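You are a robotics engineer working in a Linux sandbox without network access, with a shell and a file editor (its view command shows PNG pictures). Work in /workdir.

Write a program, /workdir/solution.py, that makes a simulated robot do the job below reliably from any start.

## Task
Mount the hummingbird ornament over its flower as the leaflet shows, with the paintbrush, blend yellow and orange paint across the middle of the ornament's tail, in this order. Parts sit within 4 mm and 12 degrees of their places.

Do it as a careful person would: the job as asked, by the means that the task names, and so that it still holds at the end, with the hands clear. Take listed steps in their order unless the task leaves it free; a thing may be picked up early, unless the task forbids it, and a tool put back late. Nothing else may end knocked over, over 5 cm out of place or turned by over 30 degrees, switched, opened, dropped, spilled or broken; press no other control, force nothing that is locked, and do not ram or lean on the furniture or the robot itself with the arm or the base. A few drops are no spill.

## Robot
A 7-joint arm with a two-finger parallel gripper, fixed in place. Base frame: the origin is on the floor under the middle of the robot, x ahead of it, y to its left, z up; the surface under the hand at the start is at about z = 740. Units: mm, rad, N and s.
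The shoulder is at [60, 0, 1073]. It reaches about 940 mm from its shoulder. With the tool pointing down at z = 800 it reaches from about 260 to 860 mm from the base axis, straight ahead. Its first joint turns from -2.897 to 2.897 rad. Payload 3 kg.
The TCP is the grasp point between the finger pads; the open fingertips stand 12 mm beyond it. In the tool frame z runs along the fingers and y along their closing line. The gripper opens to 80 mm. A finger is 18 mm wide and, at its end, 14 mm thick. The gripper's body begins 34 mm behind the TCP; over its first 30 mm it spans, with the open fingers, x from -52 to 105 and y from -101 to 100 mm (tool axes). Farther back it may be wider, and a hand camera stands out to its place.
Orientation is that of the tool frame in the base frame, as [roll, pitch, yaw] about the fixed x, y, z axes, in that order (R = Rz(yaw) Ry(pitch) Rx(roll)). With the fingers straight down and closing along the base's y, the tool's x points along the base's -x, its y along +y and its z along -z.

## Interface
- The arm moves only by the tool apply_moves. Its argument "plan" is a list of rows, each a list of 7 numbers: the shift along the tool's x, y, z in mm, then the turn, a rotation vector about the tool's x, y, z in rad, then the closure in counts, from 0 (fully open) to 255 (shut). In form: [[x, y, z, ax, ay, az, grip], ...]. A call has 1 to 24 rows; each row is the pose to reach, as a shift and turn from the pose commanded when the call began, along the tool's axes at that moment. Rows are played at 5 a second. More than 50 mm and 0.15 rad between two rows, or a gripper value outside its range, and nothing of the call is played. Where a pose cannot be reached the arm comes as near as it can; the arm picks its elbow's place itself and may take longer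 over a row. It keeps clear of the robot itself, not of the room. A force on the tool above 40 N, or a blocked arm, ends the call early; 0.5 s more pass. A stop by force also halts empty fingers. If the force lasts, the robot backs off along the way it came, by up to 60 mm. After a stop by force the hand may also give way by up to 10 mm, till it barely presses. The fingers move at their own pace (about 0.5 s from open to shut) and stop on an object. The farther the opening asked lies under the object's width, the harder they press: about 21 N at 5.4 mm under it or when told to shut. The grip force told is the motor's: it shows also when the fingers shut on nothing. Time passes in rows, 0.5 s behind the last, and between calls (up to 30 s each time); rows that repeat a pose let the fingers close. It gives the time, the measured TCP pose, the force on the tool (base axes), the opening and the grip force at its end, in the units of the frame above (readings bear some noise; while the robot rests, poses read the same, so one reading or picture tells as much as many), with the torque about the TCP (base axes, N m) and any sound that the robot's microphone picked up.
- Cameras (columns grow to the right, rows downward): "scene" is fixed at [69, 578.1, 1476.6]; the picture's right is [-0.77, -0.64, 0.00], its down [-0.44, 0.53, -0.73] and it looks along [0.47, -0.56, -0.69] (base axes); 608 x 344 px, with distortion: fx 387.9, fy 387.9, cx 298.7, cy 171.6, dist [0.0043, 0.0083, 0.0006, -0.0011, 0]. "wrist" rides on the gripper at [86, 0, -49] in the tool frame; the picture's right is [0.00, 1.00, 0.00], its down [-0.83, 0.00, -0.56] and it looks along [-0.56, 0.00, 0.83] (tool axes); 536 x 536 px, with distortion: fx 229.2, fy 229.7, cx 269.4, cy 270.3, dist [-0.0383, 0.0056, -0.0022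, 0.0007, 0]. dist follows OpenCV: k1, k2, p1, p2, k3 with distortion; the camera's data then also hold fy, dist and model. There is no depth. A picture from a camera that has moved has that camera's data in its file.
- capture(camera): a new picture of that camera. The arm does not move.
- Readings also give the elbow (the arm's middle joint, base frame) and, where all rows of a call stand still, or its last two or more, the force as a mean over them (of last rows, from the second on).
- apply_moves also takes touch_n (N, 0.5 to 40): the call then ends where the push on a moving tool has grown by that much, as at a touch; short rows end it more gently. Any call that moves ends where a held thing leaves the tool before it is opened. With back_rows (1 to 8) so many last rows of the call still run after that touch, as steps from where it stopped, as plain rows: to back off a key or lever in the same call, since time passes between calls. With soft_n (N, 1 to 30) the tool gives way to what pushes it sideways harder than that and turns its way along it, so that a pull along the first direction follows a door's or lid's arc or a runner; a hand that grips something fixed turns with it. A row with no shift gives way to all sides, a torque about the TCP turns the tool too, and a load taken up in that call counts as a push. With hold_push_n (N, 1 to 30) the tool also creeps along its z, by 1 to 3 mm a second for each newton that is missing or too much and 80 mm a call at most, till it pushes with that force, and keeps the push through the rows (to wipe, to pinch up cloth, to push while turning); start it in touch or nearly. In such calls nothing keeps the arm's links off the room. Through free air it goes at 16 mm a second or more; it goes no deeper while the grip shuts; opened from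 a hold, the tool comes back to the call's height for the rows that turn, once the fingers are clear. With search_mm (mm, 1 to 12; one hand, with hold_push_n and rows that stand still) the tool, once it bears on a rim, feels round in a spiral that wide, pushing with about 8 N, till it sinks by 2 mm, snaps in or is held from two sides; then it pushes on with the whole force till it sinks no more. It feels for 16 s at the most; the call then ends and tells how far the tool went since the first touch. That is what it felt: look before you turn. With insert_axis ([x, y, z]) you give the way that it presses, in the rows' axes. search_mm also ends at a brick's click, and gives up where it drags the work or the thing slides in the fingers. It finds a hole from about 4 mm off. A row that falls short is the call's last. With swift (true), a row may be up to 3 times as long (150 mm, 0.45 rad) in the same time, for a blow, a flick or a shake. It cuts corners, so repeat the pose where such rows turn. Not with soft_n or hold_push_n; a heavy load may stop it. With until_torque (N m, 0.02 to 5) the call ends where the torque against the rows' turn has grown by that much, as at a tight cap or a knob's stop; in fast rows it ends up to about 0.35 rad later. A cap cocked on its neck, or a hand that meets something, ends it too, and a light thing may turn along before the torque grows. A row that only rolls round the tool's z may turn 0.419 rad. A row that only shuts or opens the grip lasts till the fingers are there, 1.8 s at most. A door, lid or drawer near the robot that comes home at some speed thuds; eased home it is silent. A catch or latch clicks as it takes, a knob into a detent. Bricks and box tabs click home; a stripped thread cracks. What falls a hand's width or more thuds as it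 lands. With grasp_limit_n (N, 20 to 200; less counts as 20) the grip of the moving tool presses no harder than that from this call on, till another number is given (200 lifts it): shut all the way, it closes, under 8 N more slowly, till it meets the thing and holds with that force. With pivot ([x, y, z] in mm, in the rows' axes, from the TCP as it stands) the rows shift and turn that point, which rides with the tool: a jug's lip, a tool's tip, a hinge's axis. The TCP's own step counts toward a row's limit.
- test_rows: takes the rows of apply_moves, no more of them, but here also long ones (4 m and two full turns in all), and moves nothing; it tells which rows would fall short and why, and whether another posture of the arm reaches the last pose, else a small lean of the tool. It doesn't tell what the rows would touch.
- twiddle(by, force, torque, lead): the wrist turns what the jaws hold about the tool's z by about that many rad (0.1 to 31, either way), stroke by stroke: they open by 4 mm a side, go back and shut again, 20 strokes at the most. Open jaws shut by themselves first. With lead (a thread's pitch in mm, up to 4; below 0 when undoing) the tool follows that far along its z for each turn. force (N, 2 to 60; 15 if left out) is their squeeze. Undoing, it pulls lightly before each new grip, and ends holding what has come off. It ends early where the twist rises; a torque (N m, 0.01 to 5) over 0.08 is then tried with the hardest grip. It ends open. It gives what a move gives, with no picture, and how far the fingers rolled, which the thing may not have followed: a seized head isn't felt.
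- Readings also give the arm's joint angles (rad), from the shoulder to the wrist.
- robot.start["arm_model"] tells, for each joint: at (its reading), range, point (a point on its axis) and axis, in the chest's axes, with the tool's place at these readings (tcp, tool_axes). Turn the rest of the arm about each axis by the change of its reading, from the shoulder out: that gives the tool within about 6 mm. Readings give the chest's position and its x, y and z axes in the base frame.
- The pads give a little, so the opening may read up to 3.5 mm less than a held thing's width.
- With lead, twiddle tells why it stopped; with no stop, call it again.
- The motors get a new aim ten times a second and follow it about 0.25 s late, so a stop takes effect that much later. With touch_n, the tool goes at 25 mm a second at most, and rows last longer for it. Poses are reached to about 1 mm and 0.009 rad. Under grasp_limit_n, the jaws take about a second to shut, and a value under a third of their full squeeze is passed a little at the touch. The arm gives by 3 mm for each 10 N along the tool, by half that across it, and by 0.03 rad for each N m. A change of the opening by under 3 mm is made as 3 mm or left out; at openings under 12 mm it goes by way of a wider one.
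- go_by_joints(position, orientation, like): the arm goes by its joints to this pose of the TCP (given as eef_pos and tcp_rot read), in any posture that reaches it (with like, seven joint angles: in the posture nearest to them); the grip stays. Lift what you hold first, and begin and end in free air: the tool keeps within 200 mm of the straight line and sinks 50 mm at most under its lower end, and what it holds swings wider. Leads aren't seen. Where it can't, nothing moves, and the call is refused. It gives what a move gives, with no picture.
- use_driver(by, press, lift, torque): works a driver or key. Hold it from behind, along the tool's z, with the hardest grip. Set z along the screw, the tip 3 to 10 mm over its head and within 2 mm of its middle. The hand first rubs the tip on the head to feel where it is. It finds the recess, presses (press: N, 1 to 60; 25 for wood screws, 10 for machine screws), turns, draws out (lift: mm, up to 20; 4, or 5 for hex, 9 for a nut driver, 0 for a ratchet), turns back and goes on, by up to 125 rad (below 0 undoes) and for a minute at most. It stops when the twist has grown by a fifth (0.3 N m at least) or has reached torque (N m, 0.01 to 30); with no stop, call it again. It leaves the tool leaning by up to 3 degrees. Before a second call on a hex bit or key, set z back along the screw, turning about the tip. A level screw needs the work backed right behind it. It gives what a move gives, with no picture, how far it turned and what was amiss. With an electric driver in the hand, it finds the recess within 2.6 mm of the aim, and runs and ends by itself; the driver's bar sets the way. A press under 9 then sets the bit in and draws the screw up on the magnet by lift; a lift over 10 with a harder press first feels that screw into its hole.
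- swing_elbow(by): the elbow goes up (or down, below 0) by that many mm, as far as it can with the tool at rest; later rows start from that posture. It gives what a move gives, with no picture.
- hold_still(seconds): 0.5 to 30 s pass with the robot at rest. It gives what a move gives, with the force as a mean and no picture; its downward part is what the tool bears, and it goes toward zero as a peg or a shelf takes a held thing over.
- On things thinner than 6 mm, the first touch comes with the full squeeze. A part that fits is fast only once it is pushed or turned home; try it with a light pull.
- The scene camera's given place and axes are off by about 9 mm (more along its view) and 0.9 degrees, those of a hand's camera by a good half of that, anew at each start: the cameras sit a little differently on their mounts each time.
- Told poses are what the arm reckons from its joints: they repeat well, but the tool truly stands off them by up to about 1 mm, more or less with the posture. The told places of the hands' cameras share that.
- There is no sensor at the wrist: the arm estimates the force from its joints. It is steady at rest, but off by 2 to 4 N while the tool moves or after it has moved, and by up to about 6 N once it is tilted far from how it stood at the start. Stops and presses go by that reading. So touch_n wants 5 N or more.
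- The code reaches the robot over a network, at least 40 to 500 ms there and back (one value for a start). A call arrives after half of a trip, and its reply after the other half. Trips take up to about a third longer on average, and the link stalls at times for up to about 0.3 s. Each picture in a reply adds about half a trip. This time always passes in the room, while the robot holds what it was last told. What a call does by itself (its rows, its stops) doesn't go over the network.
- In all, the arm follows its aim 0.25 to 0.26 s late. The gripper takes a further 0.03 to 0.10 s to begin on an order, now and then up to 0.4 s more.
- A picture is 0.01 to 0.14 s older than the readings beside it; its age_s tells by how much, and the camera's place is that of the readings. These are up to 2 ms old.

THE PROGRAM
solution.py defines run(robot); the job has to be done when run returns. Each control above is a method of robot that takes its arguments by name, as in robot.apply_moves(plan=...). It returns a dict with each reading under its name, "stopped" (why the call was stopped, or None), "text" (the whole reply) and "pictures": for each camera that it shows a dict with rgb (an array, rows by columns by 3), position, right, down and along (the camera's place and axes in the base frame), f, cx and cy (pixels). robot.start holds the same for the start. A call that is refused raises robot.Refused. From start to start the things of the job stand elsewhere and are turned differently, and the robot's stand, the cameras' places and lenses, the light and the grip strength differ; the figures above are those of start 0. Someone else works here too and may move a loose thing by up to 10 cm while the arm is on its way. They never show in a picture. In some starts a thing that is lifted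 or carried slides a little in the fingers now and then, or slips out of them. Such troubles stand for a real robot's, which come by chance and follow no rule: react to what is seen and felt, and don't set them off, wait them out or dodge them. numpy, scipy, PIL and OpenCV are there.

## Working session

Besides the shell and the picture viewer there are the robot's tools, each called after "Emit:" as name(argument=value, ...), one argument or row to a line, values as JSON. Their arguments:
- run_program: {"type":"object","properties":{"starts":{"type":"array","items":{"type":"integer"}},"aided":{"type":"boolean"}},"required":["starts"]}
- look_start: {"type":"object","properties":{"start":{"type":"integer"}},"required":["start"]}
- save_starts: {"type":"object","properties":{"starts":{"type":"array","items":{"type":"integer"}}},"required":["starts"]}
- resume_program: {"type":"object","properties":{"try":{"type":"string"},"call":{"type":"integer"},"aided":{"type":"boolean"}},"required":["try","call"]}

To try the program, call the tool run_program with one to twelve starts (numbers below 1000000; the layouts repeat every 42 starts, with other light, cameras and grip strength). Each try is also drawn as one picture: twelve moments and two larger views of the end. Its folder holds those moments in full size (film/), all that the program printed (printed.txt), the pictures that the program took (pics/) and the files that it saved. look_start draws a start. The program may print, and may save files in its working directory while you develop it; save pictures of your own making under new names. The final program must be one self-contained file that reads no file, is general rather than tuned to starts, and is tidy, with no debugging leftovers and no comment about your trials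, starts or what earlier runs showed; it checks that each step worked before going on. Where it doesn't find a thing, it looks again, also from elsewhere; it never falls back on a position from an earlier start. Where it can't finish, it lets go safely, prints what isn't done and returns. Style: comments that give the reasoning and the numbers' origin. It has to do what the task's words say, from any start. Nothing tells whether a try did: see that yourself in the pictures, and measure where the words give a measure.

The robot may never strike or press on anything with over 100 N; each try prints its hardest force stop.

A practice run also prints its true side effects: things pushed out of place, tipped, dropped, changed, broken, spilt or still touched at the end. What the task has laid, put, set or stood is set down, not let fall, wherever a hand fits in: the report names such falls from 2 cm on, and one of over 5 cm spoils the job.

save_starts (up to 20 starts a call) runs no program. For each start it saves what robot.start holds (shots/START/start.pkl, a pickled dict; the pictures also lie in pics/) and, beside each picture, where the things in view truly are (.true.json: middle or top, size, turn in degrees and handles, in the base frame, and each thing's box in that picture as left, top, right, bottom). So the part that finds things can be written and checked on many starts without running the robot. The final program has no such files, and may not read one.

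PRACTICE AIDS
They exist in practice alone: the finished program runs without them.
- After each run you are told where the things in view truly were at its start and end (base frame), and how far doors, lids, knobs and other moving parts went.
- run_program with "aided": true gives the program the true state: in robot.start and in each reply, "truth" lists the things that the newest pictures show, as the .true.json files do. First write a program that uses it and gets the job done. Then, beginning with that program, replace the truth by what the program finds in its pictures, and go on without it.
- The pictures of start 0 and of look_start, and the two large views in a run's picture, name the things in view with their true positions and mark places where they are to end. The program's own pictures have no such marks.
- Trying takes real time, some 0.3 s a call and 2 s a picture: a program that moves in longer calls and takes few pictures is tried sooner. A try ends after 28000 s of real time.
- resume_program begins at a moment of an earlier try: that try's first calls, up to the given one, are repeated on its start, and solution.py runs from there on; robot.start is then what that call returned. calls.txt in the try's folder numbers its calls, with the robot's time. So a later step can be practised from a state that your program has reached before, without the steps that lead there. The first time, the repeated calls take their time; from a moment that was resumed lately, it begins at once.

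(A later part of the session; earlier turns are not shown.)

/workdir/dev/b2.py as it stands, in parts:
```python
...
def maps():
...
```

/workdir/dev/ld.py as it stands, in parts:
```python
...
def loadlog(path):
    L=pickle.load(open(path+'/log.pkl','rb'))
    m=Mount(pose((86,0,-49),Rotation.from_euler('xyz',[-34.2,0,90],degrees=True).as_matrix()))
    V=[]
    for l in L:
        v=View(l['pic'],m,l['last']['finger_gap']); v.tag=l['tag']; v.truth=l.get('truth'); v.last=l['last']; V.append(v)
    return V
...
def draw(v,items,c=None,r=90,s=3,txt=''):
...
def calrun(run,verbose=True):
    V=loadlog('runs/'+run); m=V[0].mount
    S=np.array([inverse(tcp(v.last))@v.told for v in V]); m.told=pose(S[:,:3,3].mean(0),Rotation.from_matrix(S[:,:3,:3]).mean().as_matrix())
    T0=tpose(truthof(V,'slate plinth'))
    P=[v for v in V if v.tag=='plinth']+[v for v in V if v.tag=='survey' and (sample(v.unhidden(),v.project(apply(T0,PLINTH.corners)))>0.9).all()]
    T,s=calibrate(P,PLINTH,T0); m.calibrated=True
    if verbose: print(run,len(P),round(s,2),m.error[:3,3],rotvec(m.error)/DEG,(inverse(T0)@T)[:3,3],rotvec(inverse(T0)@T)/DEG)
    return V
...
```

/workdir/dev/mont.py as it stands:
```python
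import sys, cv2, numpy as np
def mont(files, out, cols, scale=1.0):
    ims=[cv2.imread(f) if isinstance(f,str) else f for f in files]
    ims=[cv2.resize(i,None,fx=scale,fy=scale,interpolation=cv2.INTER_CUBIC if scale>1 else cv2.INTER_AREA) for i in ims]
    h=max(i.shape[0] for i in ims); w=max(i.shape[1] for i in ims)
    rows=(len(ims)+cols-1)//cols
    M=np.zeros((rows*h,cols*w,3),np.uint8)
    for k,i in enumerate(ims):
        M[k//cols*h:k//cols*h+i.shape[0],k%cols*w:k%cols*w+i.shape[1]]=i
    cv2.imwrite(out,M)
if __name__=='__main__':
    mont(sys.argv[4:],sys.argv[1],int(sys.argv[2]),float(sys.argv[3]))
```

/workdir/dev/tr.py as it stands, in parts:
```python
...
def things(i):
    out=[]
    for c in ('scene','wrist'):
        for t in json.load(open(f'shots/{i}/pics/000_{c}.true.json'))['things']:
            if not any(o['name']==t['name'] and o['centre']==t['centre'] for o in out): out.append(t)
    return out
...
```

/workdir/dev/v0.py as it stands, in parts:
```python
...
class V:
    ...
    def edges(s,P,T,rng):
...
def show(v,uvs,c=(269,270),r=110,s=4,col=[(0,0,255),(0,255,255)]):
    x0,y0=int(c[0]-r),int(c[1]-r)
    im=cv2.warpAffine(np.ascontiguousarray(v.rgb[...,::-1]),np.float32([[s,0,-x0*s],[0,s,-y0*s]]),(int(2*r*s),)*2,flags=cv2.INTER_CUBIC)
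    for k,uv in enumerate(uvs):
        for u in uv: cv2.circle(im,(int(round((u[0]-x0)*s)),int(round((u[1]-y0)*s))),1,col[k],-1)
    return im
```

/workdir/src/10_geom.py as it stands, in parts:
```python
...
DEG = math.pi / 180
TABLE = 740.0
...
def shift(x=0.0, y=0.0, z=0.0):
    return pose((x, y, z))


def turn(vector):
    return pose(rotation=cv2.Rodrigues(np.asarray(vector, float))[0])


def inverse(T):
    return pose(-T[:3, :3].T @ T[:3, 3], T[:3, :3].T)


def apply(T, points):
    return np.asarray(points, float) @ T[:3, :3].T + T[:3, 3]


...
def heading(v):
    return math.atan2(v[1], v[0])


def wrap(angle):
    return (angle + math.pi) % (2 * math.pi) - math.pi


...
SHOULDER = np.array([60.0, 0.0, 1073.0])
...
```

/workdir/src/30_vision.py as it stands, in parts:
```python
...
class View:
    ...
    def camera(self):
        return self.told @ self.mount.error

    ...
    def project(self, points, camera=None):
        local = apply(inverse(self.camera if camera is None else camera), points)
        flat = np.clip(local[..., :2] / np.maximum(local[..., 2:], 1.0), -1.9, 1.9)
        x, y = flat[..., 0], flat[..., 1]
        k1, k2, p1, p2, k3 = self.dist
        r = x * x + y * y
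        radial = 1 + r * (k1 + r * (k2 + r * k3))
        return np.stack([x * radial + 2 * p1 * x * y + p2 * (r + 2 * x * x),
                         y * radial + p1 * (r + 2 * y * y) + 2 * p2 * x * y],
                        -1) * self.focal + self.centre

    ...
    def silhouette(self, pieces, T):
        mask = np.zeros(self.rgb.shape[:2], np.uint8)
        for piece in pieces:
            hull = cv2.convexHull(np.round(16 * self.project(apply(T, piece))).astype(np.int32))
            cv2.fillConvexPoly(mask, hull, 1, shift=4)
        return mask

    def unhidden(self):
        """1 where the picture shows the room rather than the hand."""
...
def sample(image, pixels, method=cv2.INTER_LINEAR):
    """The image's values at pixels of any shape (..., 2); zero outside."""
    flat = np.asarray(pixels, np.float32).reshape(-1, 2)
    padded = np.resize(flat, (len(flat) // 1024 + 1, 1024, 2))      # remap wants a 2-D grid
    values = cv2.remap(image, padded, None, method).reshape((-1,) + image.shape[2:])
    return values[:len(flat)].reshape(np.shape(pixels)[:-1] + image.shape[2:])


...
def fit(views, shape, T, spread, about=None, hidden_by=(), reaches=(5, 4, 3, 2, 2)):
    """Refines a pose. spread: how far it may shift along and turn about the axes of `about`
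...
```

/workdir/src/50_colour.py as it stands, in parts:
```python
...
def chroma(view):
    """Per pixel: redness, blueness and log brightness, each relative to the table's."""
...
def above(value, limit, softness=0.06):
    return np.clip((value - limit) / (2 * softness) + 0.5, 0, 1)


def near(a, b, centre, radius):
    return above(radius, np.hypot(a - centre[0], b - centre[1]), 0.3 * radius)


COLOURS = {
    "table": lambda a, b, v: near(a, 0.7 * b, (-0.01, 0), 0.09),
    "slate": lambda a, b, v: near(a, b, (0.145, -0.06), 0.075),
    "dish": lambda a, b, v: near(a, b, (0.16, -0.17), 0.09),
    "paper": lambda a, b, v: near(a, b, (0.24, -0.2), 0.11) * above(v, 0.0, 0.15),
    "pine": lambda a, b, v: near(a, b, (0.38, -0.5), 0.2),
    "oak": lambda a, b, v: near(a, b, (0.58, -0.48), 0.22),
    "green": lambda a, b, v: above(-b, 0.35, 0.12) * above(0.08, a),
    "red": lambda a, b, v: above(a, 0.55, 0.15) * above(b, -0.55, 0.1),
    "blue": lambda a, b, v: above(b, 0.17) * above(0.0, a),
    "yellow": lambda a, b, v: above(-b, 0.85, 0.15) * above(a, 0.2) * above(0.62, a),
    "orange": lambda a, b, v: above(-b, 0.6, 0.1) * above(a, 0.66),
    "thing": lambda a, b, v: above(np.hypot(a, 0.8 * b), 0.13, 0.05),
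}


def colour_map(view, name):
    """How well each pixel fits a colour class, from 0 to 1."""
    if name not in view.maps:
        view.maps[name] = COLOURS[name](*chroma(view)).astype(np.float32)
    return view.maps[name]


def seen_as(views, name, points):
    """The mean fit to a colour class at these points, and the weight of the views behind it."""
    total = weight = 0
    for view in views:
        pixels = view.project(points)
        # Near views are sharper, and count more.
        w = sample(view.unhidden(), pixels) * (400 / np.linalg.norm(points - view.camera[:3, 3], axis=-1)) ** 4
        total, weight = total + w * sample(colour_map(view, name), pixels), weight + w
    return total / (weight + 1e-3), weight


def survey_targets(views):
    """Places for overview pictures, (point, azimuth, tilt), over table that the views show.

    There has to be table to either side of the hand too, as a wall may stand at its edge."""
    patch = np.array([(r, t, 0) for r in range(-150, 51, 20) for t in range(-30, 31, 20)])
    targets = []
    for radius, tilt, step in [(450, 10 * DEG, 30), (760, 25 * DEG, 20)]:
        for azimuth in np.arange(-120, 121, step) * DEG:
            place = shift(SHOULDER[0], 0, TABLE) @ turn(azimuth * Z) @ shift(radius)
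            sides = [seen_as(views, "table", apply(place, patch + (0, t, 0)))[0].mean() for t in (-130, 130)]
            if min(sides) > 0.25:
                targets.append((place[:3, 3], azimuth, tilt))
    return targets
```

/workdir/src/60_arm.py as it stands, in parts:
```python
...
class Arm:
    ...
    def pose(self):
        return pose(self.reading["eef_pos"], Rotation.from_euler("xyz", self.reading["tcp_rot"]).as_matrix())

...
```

View /workdir/dev/a.png

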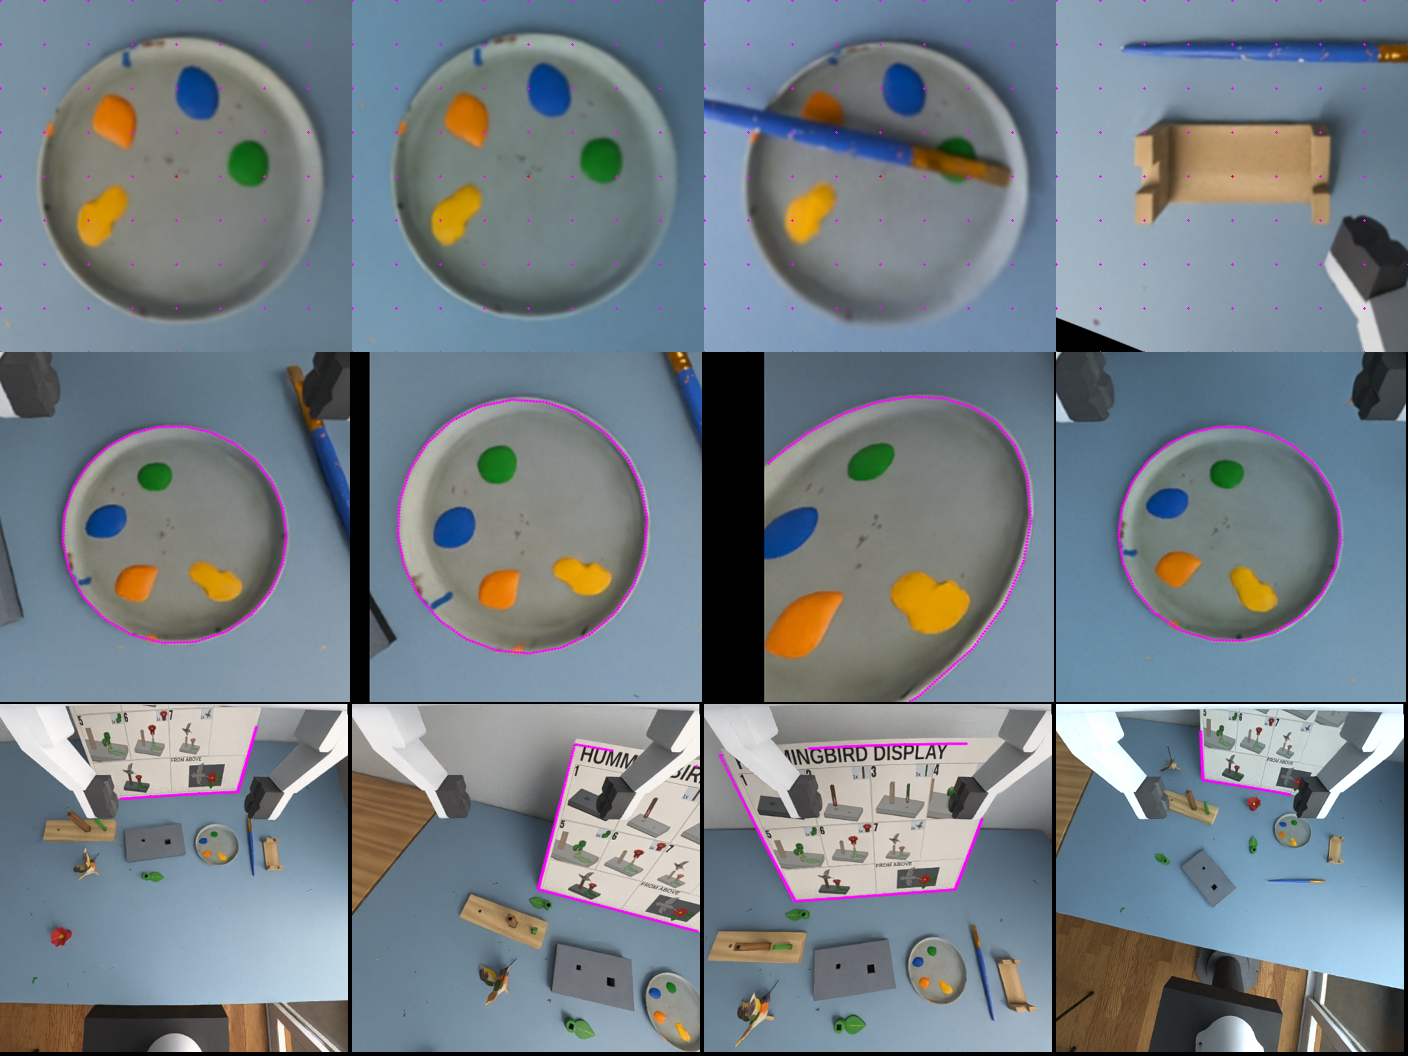

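```bash
cd /workdir && cat > src/40_shapes.py <<'E'


# ---------------------------------------------------------------------------------------------
# The things' shapes, measured from close pictures of the hand camera. Each has its origin in
# the middle of its foot, but for the brush, whose origin is its middle.
# ---------------------------------------------------------------------------------------------

def square(x, y, half_x, half_y, z):
    return np.array([(x + i * half_x, y + j * half_y, z)
                     for i, j in [(1, 1), (-1, 1), (-1, -1), (1, -1)]], float)


def box(half_x, half_y, low, high):
    return np.vstack([square(0, 0, half_x, half_y, low), square(0, 0, half_x, half_y, high)])


def grid(xs, ys, zs):
    return np.stack(np.meshgrid(xs, ys, zs, indexing="ij"), -1).reshape(-1, 3).astype(float)


def border(half_x, half_y, z):
    return np.vstack([grid(np.linspace(-half_x, half_x, 9), [-half_y, half_y], z),
                      grid([-half_x, half_x], np.linspace(-half_y, half_y, 8)[1:-1], z)])


def rings(*sections, sides=24):
    """A solid of revolution about z from (height, radius) pairs."""
    angles = np.arange(sides) * 2 * math.pi / sides
    return np.vstack([np.c_[r * np.cos(angles), r * np.sin(angles), np.full(sides, z)]
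                      for z, r in sections])


def balls(*spheres):
    """Points on spheres (x, y, z, radius), whose convex hull is a rounded solid."""
    k = np.arange(60) + 0.5
    z = 1 - 2 * k / len(k)
    ball = np.c_[np.sqrt(1 - z * z) * np.cos(2.39996 * k), np.sqrt(1 - z * z) * np.sin(2.39996 * k), z]
    return np.vstack([np.add(s[:3], s[3] * ball) for s in spheres])


def thinned(points, spacing):
    return points[np.unique(np.round(points / spacing), axis=0, return_index=True)[1]]


class Shape:
    """Convex pieces, marks (outlines on faces that look along +z) and colour patches.

    A patch is (colour class, points, weight); one of negative weight lies just outside the
    thing, where its colour has to end. The first patch has the thing's main colour."""

    def __init__(self, pieces, marks=(), patches=(), spacing=5.0):
        self.pieces = [piece[ConvexHull(piece).vertices] for piece in pieces]
        self.marks, self.patches = marks, patches
        self.corners = np.vstack(self.pieces)
        self.boxes = np.array([(piece.min(0), piece.max(0)) for piece in self.pieces])
        self.middle = (self.corners.min(0) + self.corners.max(0)) / 2
        self.radius = np.linalg.norm(self.corners - self.middle, axis=1).max()
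        self.planes, cloud = [], [self.corners]
        for piece in self.pieces:
            hull = ConvexHull(piece)
            self.planes.append(hull.equations)
            for triangle in piece[hull.simplices]:
                longest = np.linalg.norm(triangle - np.roll(triangle, 1, 0), axis=1).max()
                n = math.ceil(1.5 * longest / spacing)
                i, j = np.triu_indices(n + 1)
                cloud.append(np.c_[i, j - i, n - j] @ triangle / n)
        self.cloud = thinned(np.vstack(cloud), spacing)

    def hides(self, T, eye, points):
        """Which lines of sight from the eye to the points pass through the shape, or graze it."""
        eye, sight = apply(inverse(T), eye), (points - eye) @ T[:3, :3]
        length = np.linalg.norm(sight, axis=1)
        hidden = np.zeros(len(points), bool)
        if (np.linalg.norm(np.cross(sight, self.middle - eye), axis=1) > (self.radius + 2) * length).all():
            return hidden
        for planes in self.planes:
            rate = sight @ planes[:, :3].T + 1e-9
            crossing = (1.0 - planes[:, :3] @ eye - planes[:, 3]) / rate
            entry = np.where(rate < 0, crossing, 0).max(1)
            # The last 3 mm do not count, so that a thing is not hidden by what it stands on.
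            hidden |= entry < np.minimum(np.where(rate > 0, crossing, 1).min(1), 1 - 3 / length)
        return hidden


PLINTH_TOP, POST_LENGTH, STEM_LENGTH, LEAF_HEIGHT = 20.0, 90.0, 68.0, 13.0
POST_HOLE, STEM_HOLE = (-35.0, 5.0), (31.0, -8.0)
PLINTH = Shape(
    [box(80, 45, 0, PLINTH_TOP)],
    [square(*POST_HOLE, 7.4, 7.4, PLINTH_TOP), square(*STEM_HOLE, 4.45, 4.45, PLINTH_TOP),
     square(0, 0, 80, 45, PLINTH_TOP)],
    [("slate", np.vstack([border(76, 41, PLINTH_TOP), border(55, 25, PLINTH_TOP)]), 1.0),
     ("slate", border(88, 53, PLINTH_TOP / 2), -0.6),
     ("black", np.vstack([square(*POST_HOLE, 4.5, 4.5, PLINTH_TOP), (*STEM_HOLE, PLINTH_TOP)]), 0.2)],
    spacing=8)

# The drying block holds post and stem upright at the start, in holes 14 mm deep.
POST_IN_BLOCK, STEM_IN_BLOCK = shift(25, 0, 4), shift(75, 0, 4)
BLOCK = Shape(
    [box(100, 30, 0, 18)], [square(0, 0, 100, 30, 18)],
    [("pine", np.vstack([border(96, 26, 18), border(60, 14, 18)]), 1.0),
     ("pine", border(108, 38, 9), -0.6)], spacing=8)
POST = Shape(
    [box(6.9, 6.9, 0, POST_LENGTH)],
    [square(0, 0, 2.9, 2.9, POST_LENGTH), square(0, 0, 6.9, 6.9, POST_LENGTH)],
    [("oak", grid([-5, 5], [-5, 5], np.linspace(3, 88, 10)), 1.0)], spacing=4)
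STEM = Shape(
    [box(4, 4, 0, STEM_LENGTH)], [square(0, 0, 4, 4, STEM_LENGTH)],
    [("green", grid([-2.5, 2.5], [-2.5, 2.5], np.linspace(2, 66, 10)), 1.0)], spacing=4)

BLADE = np.array([(x, side * y, z) for side in (1, -1) for z in (0, 3.3) for x, y in [
    (8, 3.9), (11, 8.7), (15, 11.9), (20, 13.8), (25, 14.3), (31, 12.8), (37, 9.9), (50, 0.2)]])
LEAF = Shape(
    [rings((0, 10), (11.6, 10), (LEAF_HEIGHT, 8.5)), BLADE], [square(0, 0, 4.4, 4.4, LEAF_HEIGHT)],
    [("green", np.vstack([rings((2, 8.5), (11, 8), sides=8), 0.85 * BLADE[8:24] + (4, 0, 0)]), 1.0)],
    spacing=4)

PETAL = np.array([(23.3, 0, 30.8), (0, 0, 15), (0, 0, 18), (10, 0, 15)] + [
    (x, side * y, z) for side in (1, -1) for x, y, z in [(22.1, 2.7, 30.8), (17.5, 7.2, 30.8), (9.2, 3.8, 15)]])
FLOWER = Shape(
    [rings((0, 10.9), (15, 10.9))] + [apply(turn(k * 45 * DEG * Z), PETAL) for k in range(8)],
    [balls((0, 0, 23.7, 4.9))],
    [("red", rings((2, 9), (12, 9), (24, 14), (30, 18), (30, 21.5), sides=8), 1.0),
     ("yellow", square(0, 0, 2, 2, 24), 0.1)], spacing=4)

# The bird flies along +x; its origin is the lower end of its peg.
RIGHT_WING = [(9.1, -6.7, 33.5, 1.2), (14.0, -14.6, 41.6, 1.3), (15.7, -19.5, 45.4, 1.3),
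              (20.1, -43.9, 66.1, 0.6), (3.3, -37.4, 61.3, 1.0), (-3.6, -31.8, 56.1, 1.2),
              (-8.7, -15.7, 41.7, 1.0), (-5.0, -5.7, 33.2, 1.0)]
LEFT_WING = [(8.5, 8.2, 33.3, 1.8), (14.5, 17.1, 41.2, 1.2), (16.4, 22.1, 44.1, 1.0),
             (18.3, 47.1, 59.3, 1.0), (2.8, 41.8, 56.7, 0.6), (-4.1, 35.1, 52.2, 1.1),
             (-9.3, 17.4, 39.9, 0.8), (-6.3, 7.2, 33.8, 0.8)]
TAIL = [(-16.7, 6.5, 32.0, 1.5), (-13.3, -6.6, 31.8, 0.8), (-23.3, 10.0, 34.2, 1.2),
        (-25.7, -10.2, 35.5, 0.6), (-34.9, 2.4, 38.9, 0.8), (-31.0, -5.0, 36.8, 0.8)]
WING_POINTS = np.vstack([0.8 * np.array(wing)[:, :3] + 0.2 * np.mean(wing, 0)[:3]
                         for wing in (RIGHT_WING, LEFT_WING)])
BIRD = Shape(
    [balls((1.1, 0.1, 26.9, 11.9), (14.7, -0.1, 29.6, 9.4), (-11.5, 0.8, 30.5, 6.7)),
     balls((19.8, 0.2, 31.3, 9.4), (12.3, -0.2, 28.8, 9.4), (36.5, -3.5, 30.0, 0.9)),
     balls((33.2, -0.7, 29.2, 0.9), (56.6, -13.0, 27.6, 0.7)),
     balls(*RIGHT_WING), balls(*LEFT_WING), balls(*TAIL),
     balls((-31.8, 1.8, 37.2, 2.5), (-37.5, 2.4, 39.2, 1.3)), box(2.4, 2.4, 0, 18)], [],
    [("thing", np.vstack([WING_POINTS, np.array(TAIL)[:, :3] * (1, 0.7, 1), grid(0, 0, [3, 7, 11, 19]),
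                          grid([-8, 4, 14], [-5, 5], [25, 33]), [(17, -41, 63.5), (16, 44, 57.5)]]), 1.0),
     ("dark", np.array([(22, 0, 33), (26, 0, 31), (31, -1, 30), (6, -34, 58), (0, -28, 53), (12, -38, 61),
                        (5, 37, 53), (-1, 30, 48), (11, 41, 56)], float), 0.4),
     ("warm", np.array([(-22, -4, 34), (-22, 5, 34), (-28, 0, 36), (-33, 2, 38), (0, 0, 4), (0, 0, 9)], float), 0.3)],
    spacing=4)

PAINTS = {"yellow": (-36, -17), "orange": (-30, 27), "blue": (7, 39), "green": (30, 7)}
DISH = Shape(
    [rings((0, 60.5), (9, 62.5))], [],
    [("dish", rings((3, 10), (7, 57), sides=16), 1.0), ("dish", rings((5, 70)), -0.6)]
    + [(name, square(*place, 3, 3, 3), 0.15) for name, place in PAINTS.items()], spacing=8)
REST = Shape(
    [box(45, 20, 0, 20)], [],
    [("pine", np.vstack([border(40, 16, 6), grid([-41, 41], [-15, 15], 18)]), 1.0),
     ("pine", border(55, 30, 6), -0.6)], spacing=8)

# The brush lies along x with its bristles at +x.
BRUSH_TIP = np.array([90.0, 0.0, 0.0])
BRUSH = Shape(
    [rings((-89, 2.1), (-60, 4.1), (-30, 4.8), (10, 5.1), (42, 4.4), sides=12)[:, [2, 0, 1]],
     rings((42, 4.4), (76, 3.6), (BRUSH_TIP[0], 3.3), sides=12)[:, [2, 0, 1]]], [],
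    [("blue", grid(np.linspace(-86, 39, 20), [-1.5, 1.5], 0), 1.0),
     ("warm", grid(np.linspace(46, 87, 8), [-1.5, 1.5], 0), 0.4)], spacing=4)

# The leaflet is a card that leans back on a folded leg; its face looks along -y.
LEAFLET_FACE = grid(np.linspace(-200, 200, 11), 0, [10, 40, 100, 180]) @ [X, Y, (0, 0.52, 1)] - 95 * Y
LEAFLET = Shape(
    [np.vstack([grid([-210, 210], [-96, -92], 0), grid([-210, 210], [42, 46], 265)]),
     np.vstack([grid([-210, 210], [-60, 97], 0), grid([-210, 210], 10, 170)])], [],
    [("paper", LEAFLET_FACE, 1.0),
     ("table", np.vstack([grid(np.linspace(-225, 225, 13), -106, 0), grid([-225, 225], [-90, -70], 0)]), 1.0)],
    spacing=14)
E
python3 - <<'E'
s=open('/workdir/src/50_colour.py').read()
old=s[s.index('COLOURS = {'):s.index('def colour_map')]
new='''COLOURS = {
    "table": lambda a, b, v: near(a, 0.7 * b, (-0.01, 0), 0.09),
    "slate": lambda a, b, v: near(a, b, (0.14, -0.06), 0.07),
    "dish": lambda a, b, v: near(a, b, (0.16, -0.17), 0.085),
    "paper": lambda a, b, v: near(a, b, (0.21, -0.16), 0.08) * above(v, -0.3, 0.3),
    "pine": lambda a, b, v: near(a, b, (0.36, -0.44), 0.13),
    "oak": lambda a, b, v: near(a, b, (0.54, -0.55), 0.13),
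    "green": lambda a, b, v: above(-b, 0.42, 0.15) * above(0.05, a),
    "red": lambda a, b, v: above(a, 0.65, 0.2) * above(b, -0.55, 0.1),
    "blue": lambda a, b, v: above(b, 0.18, 0.08) * above(0.05, a),
    "yellow": lambda a, b, v: above(-b, 0.9, 0.15) * above(a, 0.2) * above(0.62, a),
    "orange": lambda a, b, v: above(-b, 0.7, 0.1) * above(a, 0.66),
    "warm": lambda a, b, v: above(a, 0.27) * above(-b, 0.27),
    "dark": lambda a, b, v: above(-v, 0.7, 0.25) * above(a, 0.12),
    "black": lambda a, b, v: above(-v, 0.9, 0.3),
    "thing": lambda a, b, v: above(np.hypot(a, 0.8 * b), 0.15, 0.06),
}


'''
s=s.replace(old,new)
old=s[s.index('def colour_map'):]
new='''def colour_map(view, name):
    """How well each pixel fits a colour class, from 0 to 1."""
    if name not in view.maps:
        view.maps[name] = COLOURS[name](*chroma(view)).astype(np.float32)
    return view.maps[name]


class Evidence:
    """What some views show of the colour classes, less what known things account for."""

    def __init__(self, views, known=()):
        self.views, self.known, self.maps = views, known, {}

    def of(self, view, name):
        if (view, name) not in self.maps:
            taken = np.zeros(view.rgb.shape[:2], np.uint8)
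            for shape, T in self.known:
                colours = [patch[0] for patch in shape.patches]
                # Leaflet and bird show every colour.
                if name == "thing" or (name != "table" and (name in colours or shape in (LEAFLET, BIRD))):
                    taken |= view.silhouette(shape.pieces, T)
            taken = cv2.dilate(taken, np.ones((5, 5), np.uint8))
            self.maps[view, name] = colour_map(view, name) * (1 - np.float32(0.7) * taken)
        return self.maps[view, name]

    def at(self, name, points, views=None):
        """The mean fit to a colour class at these points; near views are sharper and count more."""
        total, weight = 0.0, 1e-3
        for view in self.views if views is None else views:
            pixels = view.project(points)
            share = sample(view.unhidden(), pixels) * (
                400 / np.linalg.norm(points - view.camera[:3, 3], axis=-1)) ** 3
            total, weight = total + share * sample(self.of(view, name), pixels), weight + share
        return total / weight

    def best_views(self, point, radius, count=4):
        """The views that show most of the surroundings of a point, and show them largest."""
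        around = point + rings((0, 0.4 * radius), (0, radius), sides=6)
        worth = [sample(view.unhidden(), view.project(around)).mean() ** 2
                 / np.linalg.norm(point - view.camera[:3, 3]) for view in self.views]
        return [self.views[k] for k in np.argsort(worth)[::-1][:count] if worth[k] > 0]

    def agreement(self, shape, poses, views=None):
        """For each pose, how well the shape's patches fit their colours; 1 at best."""
        poses = np.asarray(poses)
        total = sum(weight * self.at(name, points @ np.swapaxes(poses[..., :3, :3], -1, -2)
                                     + poses[..., None, :3, 3], views).mean(-1)
                    for name, points, weight in shape.patches)
        return total / sum(max(patch[2], 0) for patch in shape.patches)


# ---------------------------------------------------------------------------------------------
# Searching for things. Blobs of a thing's colour give places, a set of turns gives poses at
# each place, random steps improve the best of those, and the edges settle the rest.
# ---------------------------------------------------------------------------------------------

RANDOM = np.random.default_rng(0)
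FLAT = np.array([1, 1, 0, 0, 0, 1.0])       # the freedoms of a thing that slides on the table
FREE = np.ones(6)
YAWS = np.array([turn(k * 10 * DEG * Z) for k in range(36)])
ALL_TURNS = np.array([pose(rotation=R) for R in Rotation.random(3000, random_state=0).as_matrix()])


def blobs(evidence, shape, centre, reach, height, allowed, count):
    """The places within reach of a centre where most of the shape's main colour is seen."""
    cell = 4.0 if shape.radius < 150 else 12.0
    axis = np.arange(-reach, reach + 1, cell)
    points = grid(centre[0] + axis, centre[1] + axis, height)
    inside = allowed(points) & (np.linalg.norm(points[:, :2] - centre[:2], axis=1) <= reach)
    seen = np.zeros(len(points), np.float32)
    seen[inside] = evidence.at(shape.patches[0][0], points[inside]) ** 2
    seen = cv2.GaussianBlur(seen.reshape(len(axis), -1), (0, 0), 0.35 * shape.radius / cell).ravel() * inside
    places = []
    while len(places) < count and seen.max() > 0.02:
        places.append(points[seen.argmax()])
        seen[np.linalg.norm(points - places[-1], axis=1) < 0.6 * shape.radius] = 0
    return places


def improve(score, poses, middle, spread, axes=np.eye(3)):
    """Lets each pose climb to a better score by random steps of shrinking size.

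    spread is the first step's size along and about the axes, which pass through middle."""
    poses = np.array(poses)
    best, rows = score(poses), np.arange(len(poses))
    for scale in np.geomspace(1, 0.08, 10):
        steps = RANDOM.normal(size=(len(poses), 40, 6)) * spread * scale
        turns = Rotation.from_rotvec(steps[..., 3:].reshape(-1, 3) @ axes.T).as_matrix()
        tried = np.repeat(poses[:, None], 40, 1)
        centres = tried[..., :3, :3] @ middle + tried[..., :3, 3] + steps[..., :3] @ axes.T
        tried[..., :3, :3] = turns.reshape(len(poses), 40, 3, 3) @ tried[..., :3, :3]
        tried[..., :3, 3] = centres - tried[..., :3, :3] @ middle
        scores = score(tried)
        winner = scores.argmax(1)
        better = scores[rows, winner] > best
        poses[better], best[better] = tried[rows, winner][better], scores[rows, winner][better]
    return poses, best


def settle(evidence, shape, T, freedom, views=None, reaches=(5, 4, 3, 2, 2)):
    """Fits a pose to the edges. Returns it with its quality: the mean of the colours' agreement
    and the edges' support."""
    views = evidence.best_views(apply(T, shape.middle), shape.radius) if views is None else views
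    T, support = fit(views, shape, T, freedom * (4, 4, 4, 0.1, 0.1, 0.1), pose(apply(T, shape.middle)),
                     evidence.known, reaches)
    return T, (support + float(evidence.agreement(shape, T, views))) / 2


def search(evidence, shape, places, stance=None):
    """The best pose at one of the places and its quality. stance is a pose whose tilt and height
    are kept; without one the thing may lie any way."""
    middle, found = shape.patches[0][1].mean(0), []
    freedom, kept = (FREE, 20) if stance is None else (FLAT, 4)
    for place in places:
        views = evidence.best_views(place, shape.radius)
        if not views:
            continue
        poses = ALL_TURNS.copy() if stance is None else YAWS @ stance
        poses[:, :3, 3] += (place - poses[:, :3, :3] @ middle - poses[:, :3, 3]) * freedom[:3]

        def score(poses):
            return evidence.agreement(shape, poses, views)

        starts = []
        for k in np.argsort(-score(poses)):
            if all(np.trace(poses[k, :3, :3].T @ T[:3, :3]) < 1 + 2 * math.cos(0.5) for T in starts):
                starts.append(poses[k])
                if len(starts) == kept:
                    break
        spread = freedom * np.repeat([0.15 * shape.radius, 0.15], 3)
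        found += [(value, T, views) for T, value in zip(*improve(score, starts, middle, spread))]
    found.sort(key=lambda entry: -entry[0])
    settled = [settle(evidence, shape, T, freedom, views) for value, T, views in found[:kept + 2]
               if value > 0.8 * found[0][0]]
    return max(settled, key=lambda entry: entry[1], default=(None, 0.0))


def survey_targets(evidence):
    """Places for overview pictures, (point, azimuth, tilt), over table that the views show.

    There has to be table to either side of the hand too, as a wall may stand at its edge."""
    patch = grid(range(-150, 51, 20), range(-30, 31, 20), 0)
    targets = []
    for radius, tilt, azimuths in [(450, 10 * DEG, range(-90, 91, 30)), (760, 25 * DEG, range(-100, 101, 20))]:
        for azimuth in np.array(azimuths) * DEG:
            place = shift(SHOULDER[0], 0, TABLE) @ turn(azimuth * Z) @ shift(radius)
            if all(evidence.at("table", apply(place, patch + side * Y)).mean() > 0.25 for side in (-130, 130)):
                targets.append((place[:3, 3], azimuth, tilt))
    return targets


def table_outline(evidence):
    """The corners of the table top: the convex hull of the largest stretch of its colour."""
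    axis = np.arange(-1300, 1301, 10.0)
    points = grid(axis, axis, TABLE)
    mask = (evidence.at("table", points) > 0.7).reshape(len(axis), -1).astype(np.uint8)
    mask = cv2.morphologyEx(mask, cv2.MORPH_OPEN, np.ones((3, 3), np.uint8))
    _, labels, stats, _ = cv2.connectedComponentsWithStats(mask)
    top = points[labels.ravel() == 1 + stats[1:, cv2.CC_STAT_AREA].argmax(), :2]
    return ConvexHull(top)
'''
s=s.replace(old,new)
open('/workdir/src/50_colour.py','w').write(s)
s=open('/workdir/src/30_vision.py').read()
s=s.replace('''        return np.stack([x * radial + 2 * p1 * x * y + p2 * (r + 2 * x * x),
                         y * radial + p1 * (r + 2 * y * y) + 2 * p2 * x * y],
                        -1) * self.focal + self.centre''','''        return np.stack([x * radial + 2 * p1 * x * y + p2 * (r + 2 * x * x),
                         y * radial + p1 * (r + 2 * y * y) + 2 * p2 * x * y],
                        -1) * self.focal + self.centre''')
open('/workdir/src/30_vision.py','w').write(s)
E
cat > src/70_scene.py <<'E'


# ---------------------------------------------------------------------------------------------
# Where things are
# ---------------------------------------------------------------------------------------------

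# In the order in which they are looked for: what is found no longer misleads the later ones.
SHAPES = {"leaflet": LEAFLET, "plinth": PLINTH, "block": BLOCK, "post": POST, "stem": STEM,
          "dish": DISH, "rest": REST, "brush": BRUSH, "flower": FLOWER, "lower leaf": LEAF,
          "upper leaf": LEAF, "bird": BIRD}
ALWAYS_FLAT = ("leaflet", "plinth", "block", "dish", "rest")
GOOD = 0.62         # quality: true poses reach 0.75 to 1, false ones stay under 0.55


class Scene:
    def __init__(self):
        self.poses = {}
        self.table = None

    def known(self, *but):
        return [(SHAPES[name], T) for name, T in self.poses.items() if name not in but]

    def cloud(self, *but):
        return np.vstack([np.zeros((0, 3))] + [apply(T, shape.cloud) for shape, T in self.known(*but)])

    def middle(self, name):
        return apply(self.poses[name], SHAPES[name].middle)

    def on_table(self, points, margin=10):
        return (points[:, :2] @ self.table.equations[:, :2].T + self.table.equations[:, 2]).max(1) < -margin

    def ground(self, place):
        """The height of what a thing at this place would lie on."""
        tops = [T[2, 3] + SHAPES[name].corners[:, 2].max() for name, T in self.poses.items()
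                if name in ("plinth", "block")
                and (np.abs(apply(inverse(T), place))[:2] < SHAPES[name].corners.max(0)[:2]).all()]
        return max(tops, default=TABLE)

    def seek(self, name, views, centre=SHOULDER, reach=1150):
        """Searches the views for a thing within reach of a centre; returns pose and quality."""
        shape, evidence = SHAPES[name], Evidence(views, self.known(name))
        if name == "leaflet":
            places = blobs(evidence, shape, centre, reach, TABLE + 60, self.on_table, 6)
        else:
            height = TABLE + min(shape.middle[2], 15) + 3
            places = blobs(evidence, shape, centre, reach, height, self.on_table, 4)
        stance = self.poses.get(name, shift(z=TABLE + (5 if name == "brush" else 0)))
        T, quality = search(evidence, shape, places, stance)
        if name not in ALWAYS_FLAT and len(views) > 1 and quality < 0.8:
            places = [place + (self.ground(place) - TABLE) * Z for place in places[:2]]
            other, other_quality = search(evidence, shape, places)
            if other_quality > quality + 0.05:
                return other, other_quality
        return T, quality

    def chart(self, views):
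        """Finds all things in the overview pictures."""
        self.table = table_outline(Evidence(views))
        self.poses = {}
        for name in SHAPES:
            if name in self.poses:
                continue
            T, quality = self.seek(name, views)
            self.note(name, T, quality)
            if name == "block" and T is not None:
                # The block is the same both ways round, but for the post and stem in it.
                evidence = Evidence(views)
                T = self.poses[name] = max((T, T @ turn(math.pi * Z)), key=lambda T: (
                    evidence.agreement(POST, T @ POST_IN_BLOCK) + evidence.agreement(STEM, T @ STEM_IN_BLOCK)))
                self.poses["post"], self.poses["stem"] = T @ POST_IN_BLOCK, T @ STEM_IN_BLOCK

    def note(self, name, T, quality):
        if T is not None:
            self.poses[name] = T
E
cat > dev/d1.py <<'E'
exec(open('/workdir/dev/ld.py').read())
TN={'leaflet':'leaflet','plinth':'slate plinth','block':'drying block','post':'oak post','stem':'flower stem','dish':'paint dish','rest':'brush rest','brush':'paintbrush','flower':'clay flower','lower leaf':'clay leaf','upper leaf':'clay leaf','bird':'hummingbird ornament'}
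def err(V,name,T):
    ts=[t for v in V for t in v.truth or [] if t['name']==TN[name]]
    if not ts or T is None: return '-'
    c=apply(T,SHAPES[name].middle); t=min(ts,key=lambda t:np.linalg.norm(c-t['centre']))
    return f"{np.linalg.norm(c-t['centre']):.0f}mm/{wrap(heading(T[:3,0])-t['yaw']*DEG)/DEG:.0f}d/t{math.acos(min(1,T[2,2]))/DEG:.0f}:{t['tilt']}"
def drawall(v,S,s=1.0): return draw(v,S.known(),c=(268,268),r=268,s=s)
if __name__=='__main__':
  ims=[]
  for run in sys.argv[1:]:
    for cal in (0,1):
        V=calrun(run,False) if cal else loadlog('runs/'+run)
        W=[v for v in V if v.tag=='survey' or (cal and v.tag=='plinth')]
        S=Scene(); Q={}; note=S.note; t0=time.time()
        def n(name,T,q): Q[name]=q; note(name,T,q)
        S.note=n; S.chart(W)
        print(run,cal,f'{time.time()-t0:.0f}s',' '.join(f"{k}:{Q.get(k,0):.2f},{err(V,k,S.poses.get(k))}" for k in SHAPES))
    E=Evidence(W); ims.append(drawall(E.best_views(S.middle('plinth'),400)[0] if 0 else [v for v in V if v.tag=='survey'][-3],S))
  mont(ims,'dev/a.png',3,1)
E
python3 dev/d1.py 009_start3 009_start13 009_start24
```

```text
009_start3 0 10s leaflet:0.64,30mm/0d/t0:0 plinth:0.67,7mm/-0d/t0:0 block:0.69,8mm/-3d/t0:0 post:0.00,7mm/-3d/t0:0 stem:0.00,7mm/-3d/t0:0 dish:0.74,3mm/-3d/t0:0 rest:0.66,8mm/-1d/t0:0 brush:0.91,12mm/-0d/t147:2 flower:0.78,10mm/138d/t3:0 lower leaf:0.79,11mm/-133d/t109:0 upper leaf:0.73,6mm/19d/t81:0 bird:0.81,10mm/1d/t52:51
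009_start3 1 7s leaflet:0.81,2mm/0d/t0:0 plinth:0.94,1mm/-0d/t0:0 block:0.93,2mm/-0d/t0:0 post:0.00,2mm/-0d/t0:0 stem:0.00,2mm/-0d/t0:0 dish:0.86,1mm/-2d/t0:0 rest:0.74,1mm/-0d/t0:0 brush:0.89,0mm/0d/t0:2 flower:0.89,1mm/0d/t0:0 lower leaf:0.96,1mm/1d/t0:0 upper leaf:0.88,2mm/-1d/t0:0 bird:0.88,2mm/0d/t52:51
009_start13 0 11s leaflet:0.78,8mm/0d/t0:0 plinth:0.84,5mm/0d/t0:0 block:0.70,3mm/-1d/t0:0 post:0.00,2mm/-1d/t0:0 stem:0.00,2mm/-1d/t0:0 dish:0.77,6mm/-1d/t0:0 rest:0.71,6mm/-180d/t0:0 brush:0.79,5mm/2d/t0:2 flower:0.75,8mm/180d/t5:0 lower leaf:0.79,17mm/-178d/t88:0 upper leaf:0.74,5mm/11d/t83:0 bird:0.78,5mm/-1d/t51:51
009_start13 1 7s leaflet:0.65,34mm/-0d/t0:0 plinth:0.94,1mm/0d/t0:0 block:0.94,1mm/0d/t0:0 post:0.00,1mm/0d/t0:0 stem:0.00,1mm/0d/t0:0 dish:0.89,1mm/1d/t0:0 rest:0.85,0mm/-0d/t0:0 brush:0.89,0mm/-0d/t0:2 flower:0.88,1mm/-90d/t0:0 lower leaf:0.94,1mm/1d/t0:0 upper leaf:0.93,2mm/0d/t0:0 bird:0.85,2mm/-0d/t52:51
009_start24 0 8s leaflet:0.78,11mm/-0d/t0:0 plinth:0.88,4mm/0d/t0:0 block:0.83,4mm/-0d/t0:0 post:0.00,4mm/-0d/t0:0 stem:0.00,5mm/-0d/t0:0 dish:0.63,4mm/0d/t0:0 rest:0.82,6mm/180d/t0:0 brush:0.63,9mm/4d/t0:6 flower:0.81,5mm/-90d/t0:0 lower leaf:0.81,4mm/0d/t0:0 upper leaf:0.80,4mm/-2d/t0:0 bird:0.80,6mm/-3d/t43:39
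009_start24 1 8s leaflet:0.82,5mm/-1d/t0:0 plinth:0.93,1mm/0d/t0:0 block:0.82,0mm/-0d/t0:0 post:0.00,1mm/-0d/t0:0 stem:0.00,1mm/-0d/t0:0 dish:0.68,3mm/-1d/t0:0 rest:0.73,1mm/176d/t0:0 brush:0.74,3mm/-1d/t90:6 flower:0.91,1mm/-90d/t0:0 lower leaf:0.91,1mm/0d/t0:0 upper leaf:0.88,1mm/-2d/t0:0 bird:0.80,2mm/-2d/t41:39
```

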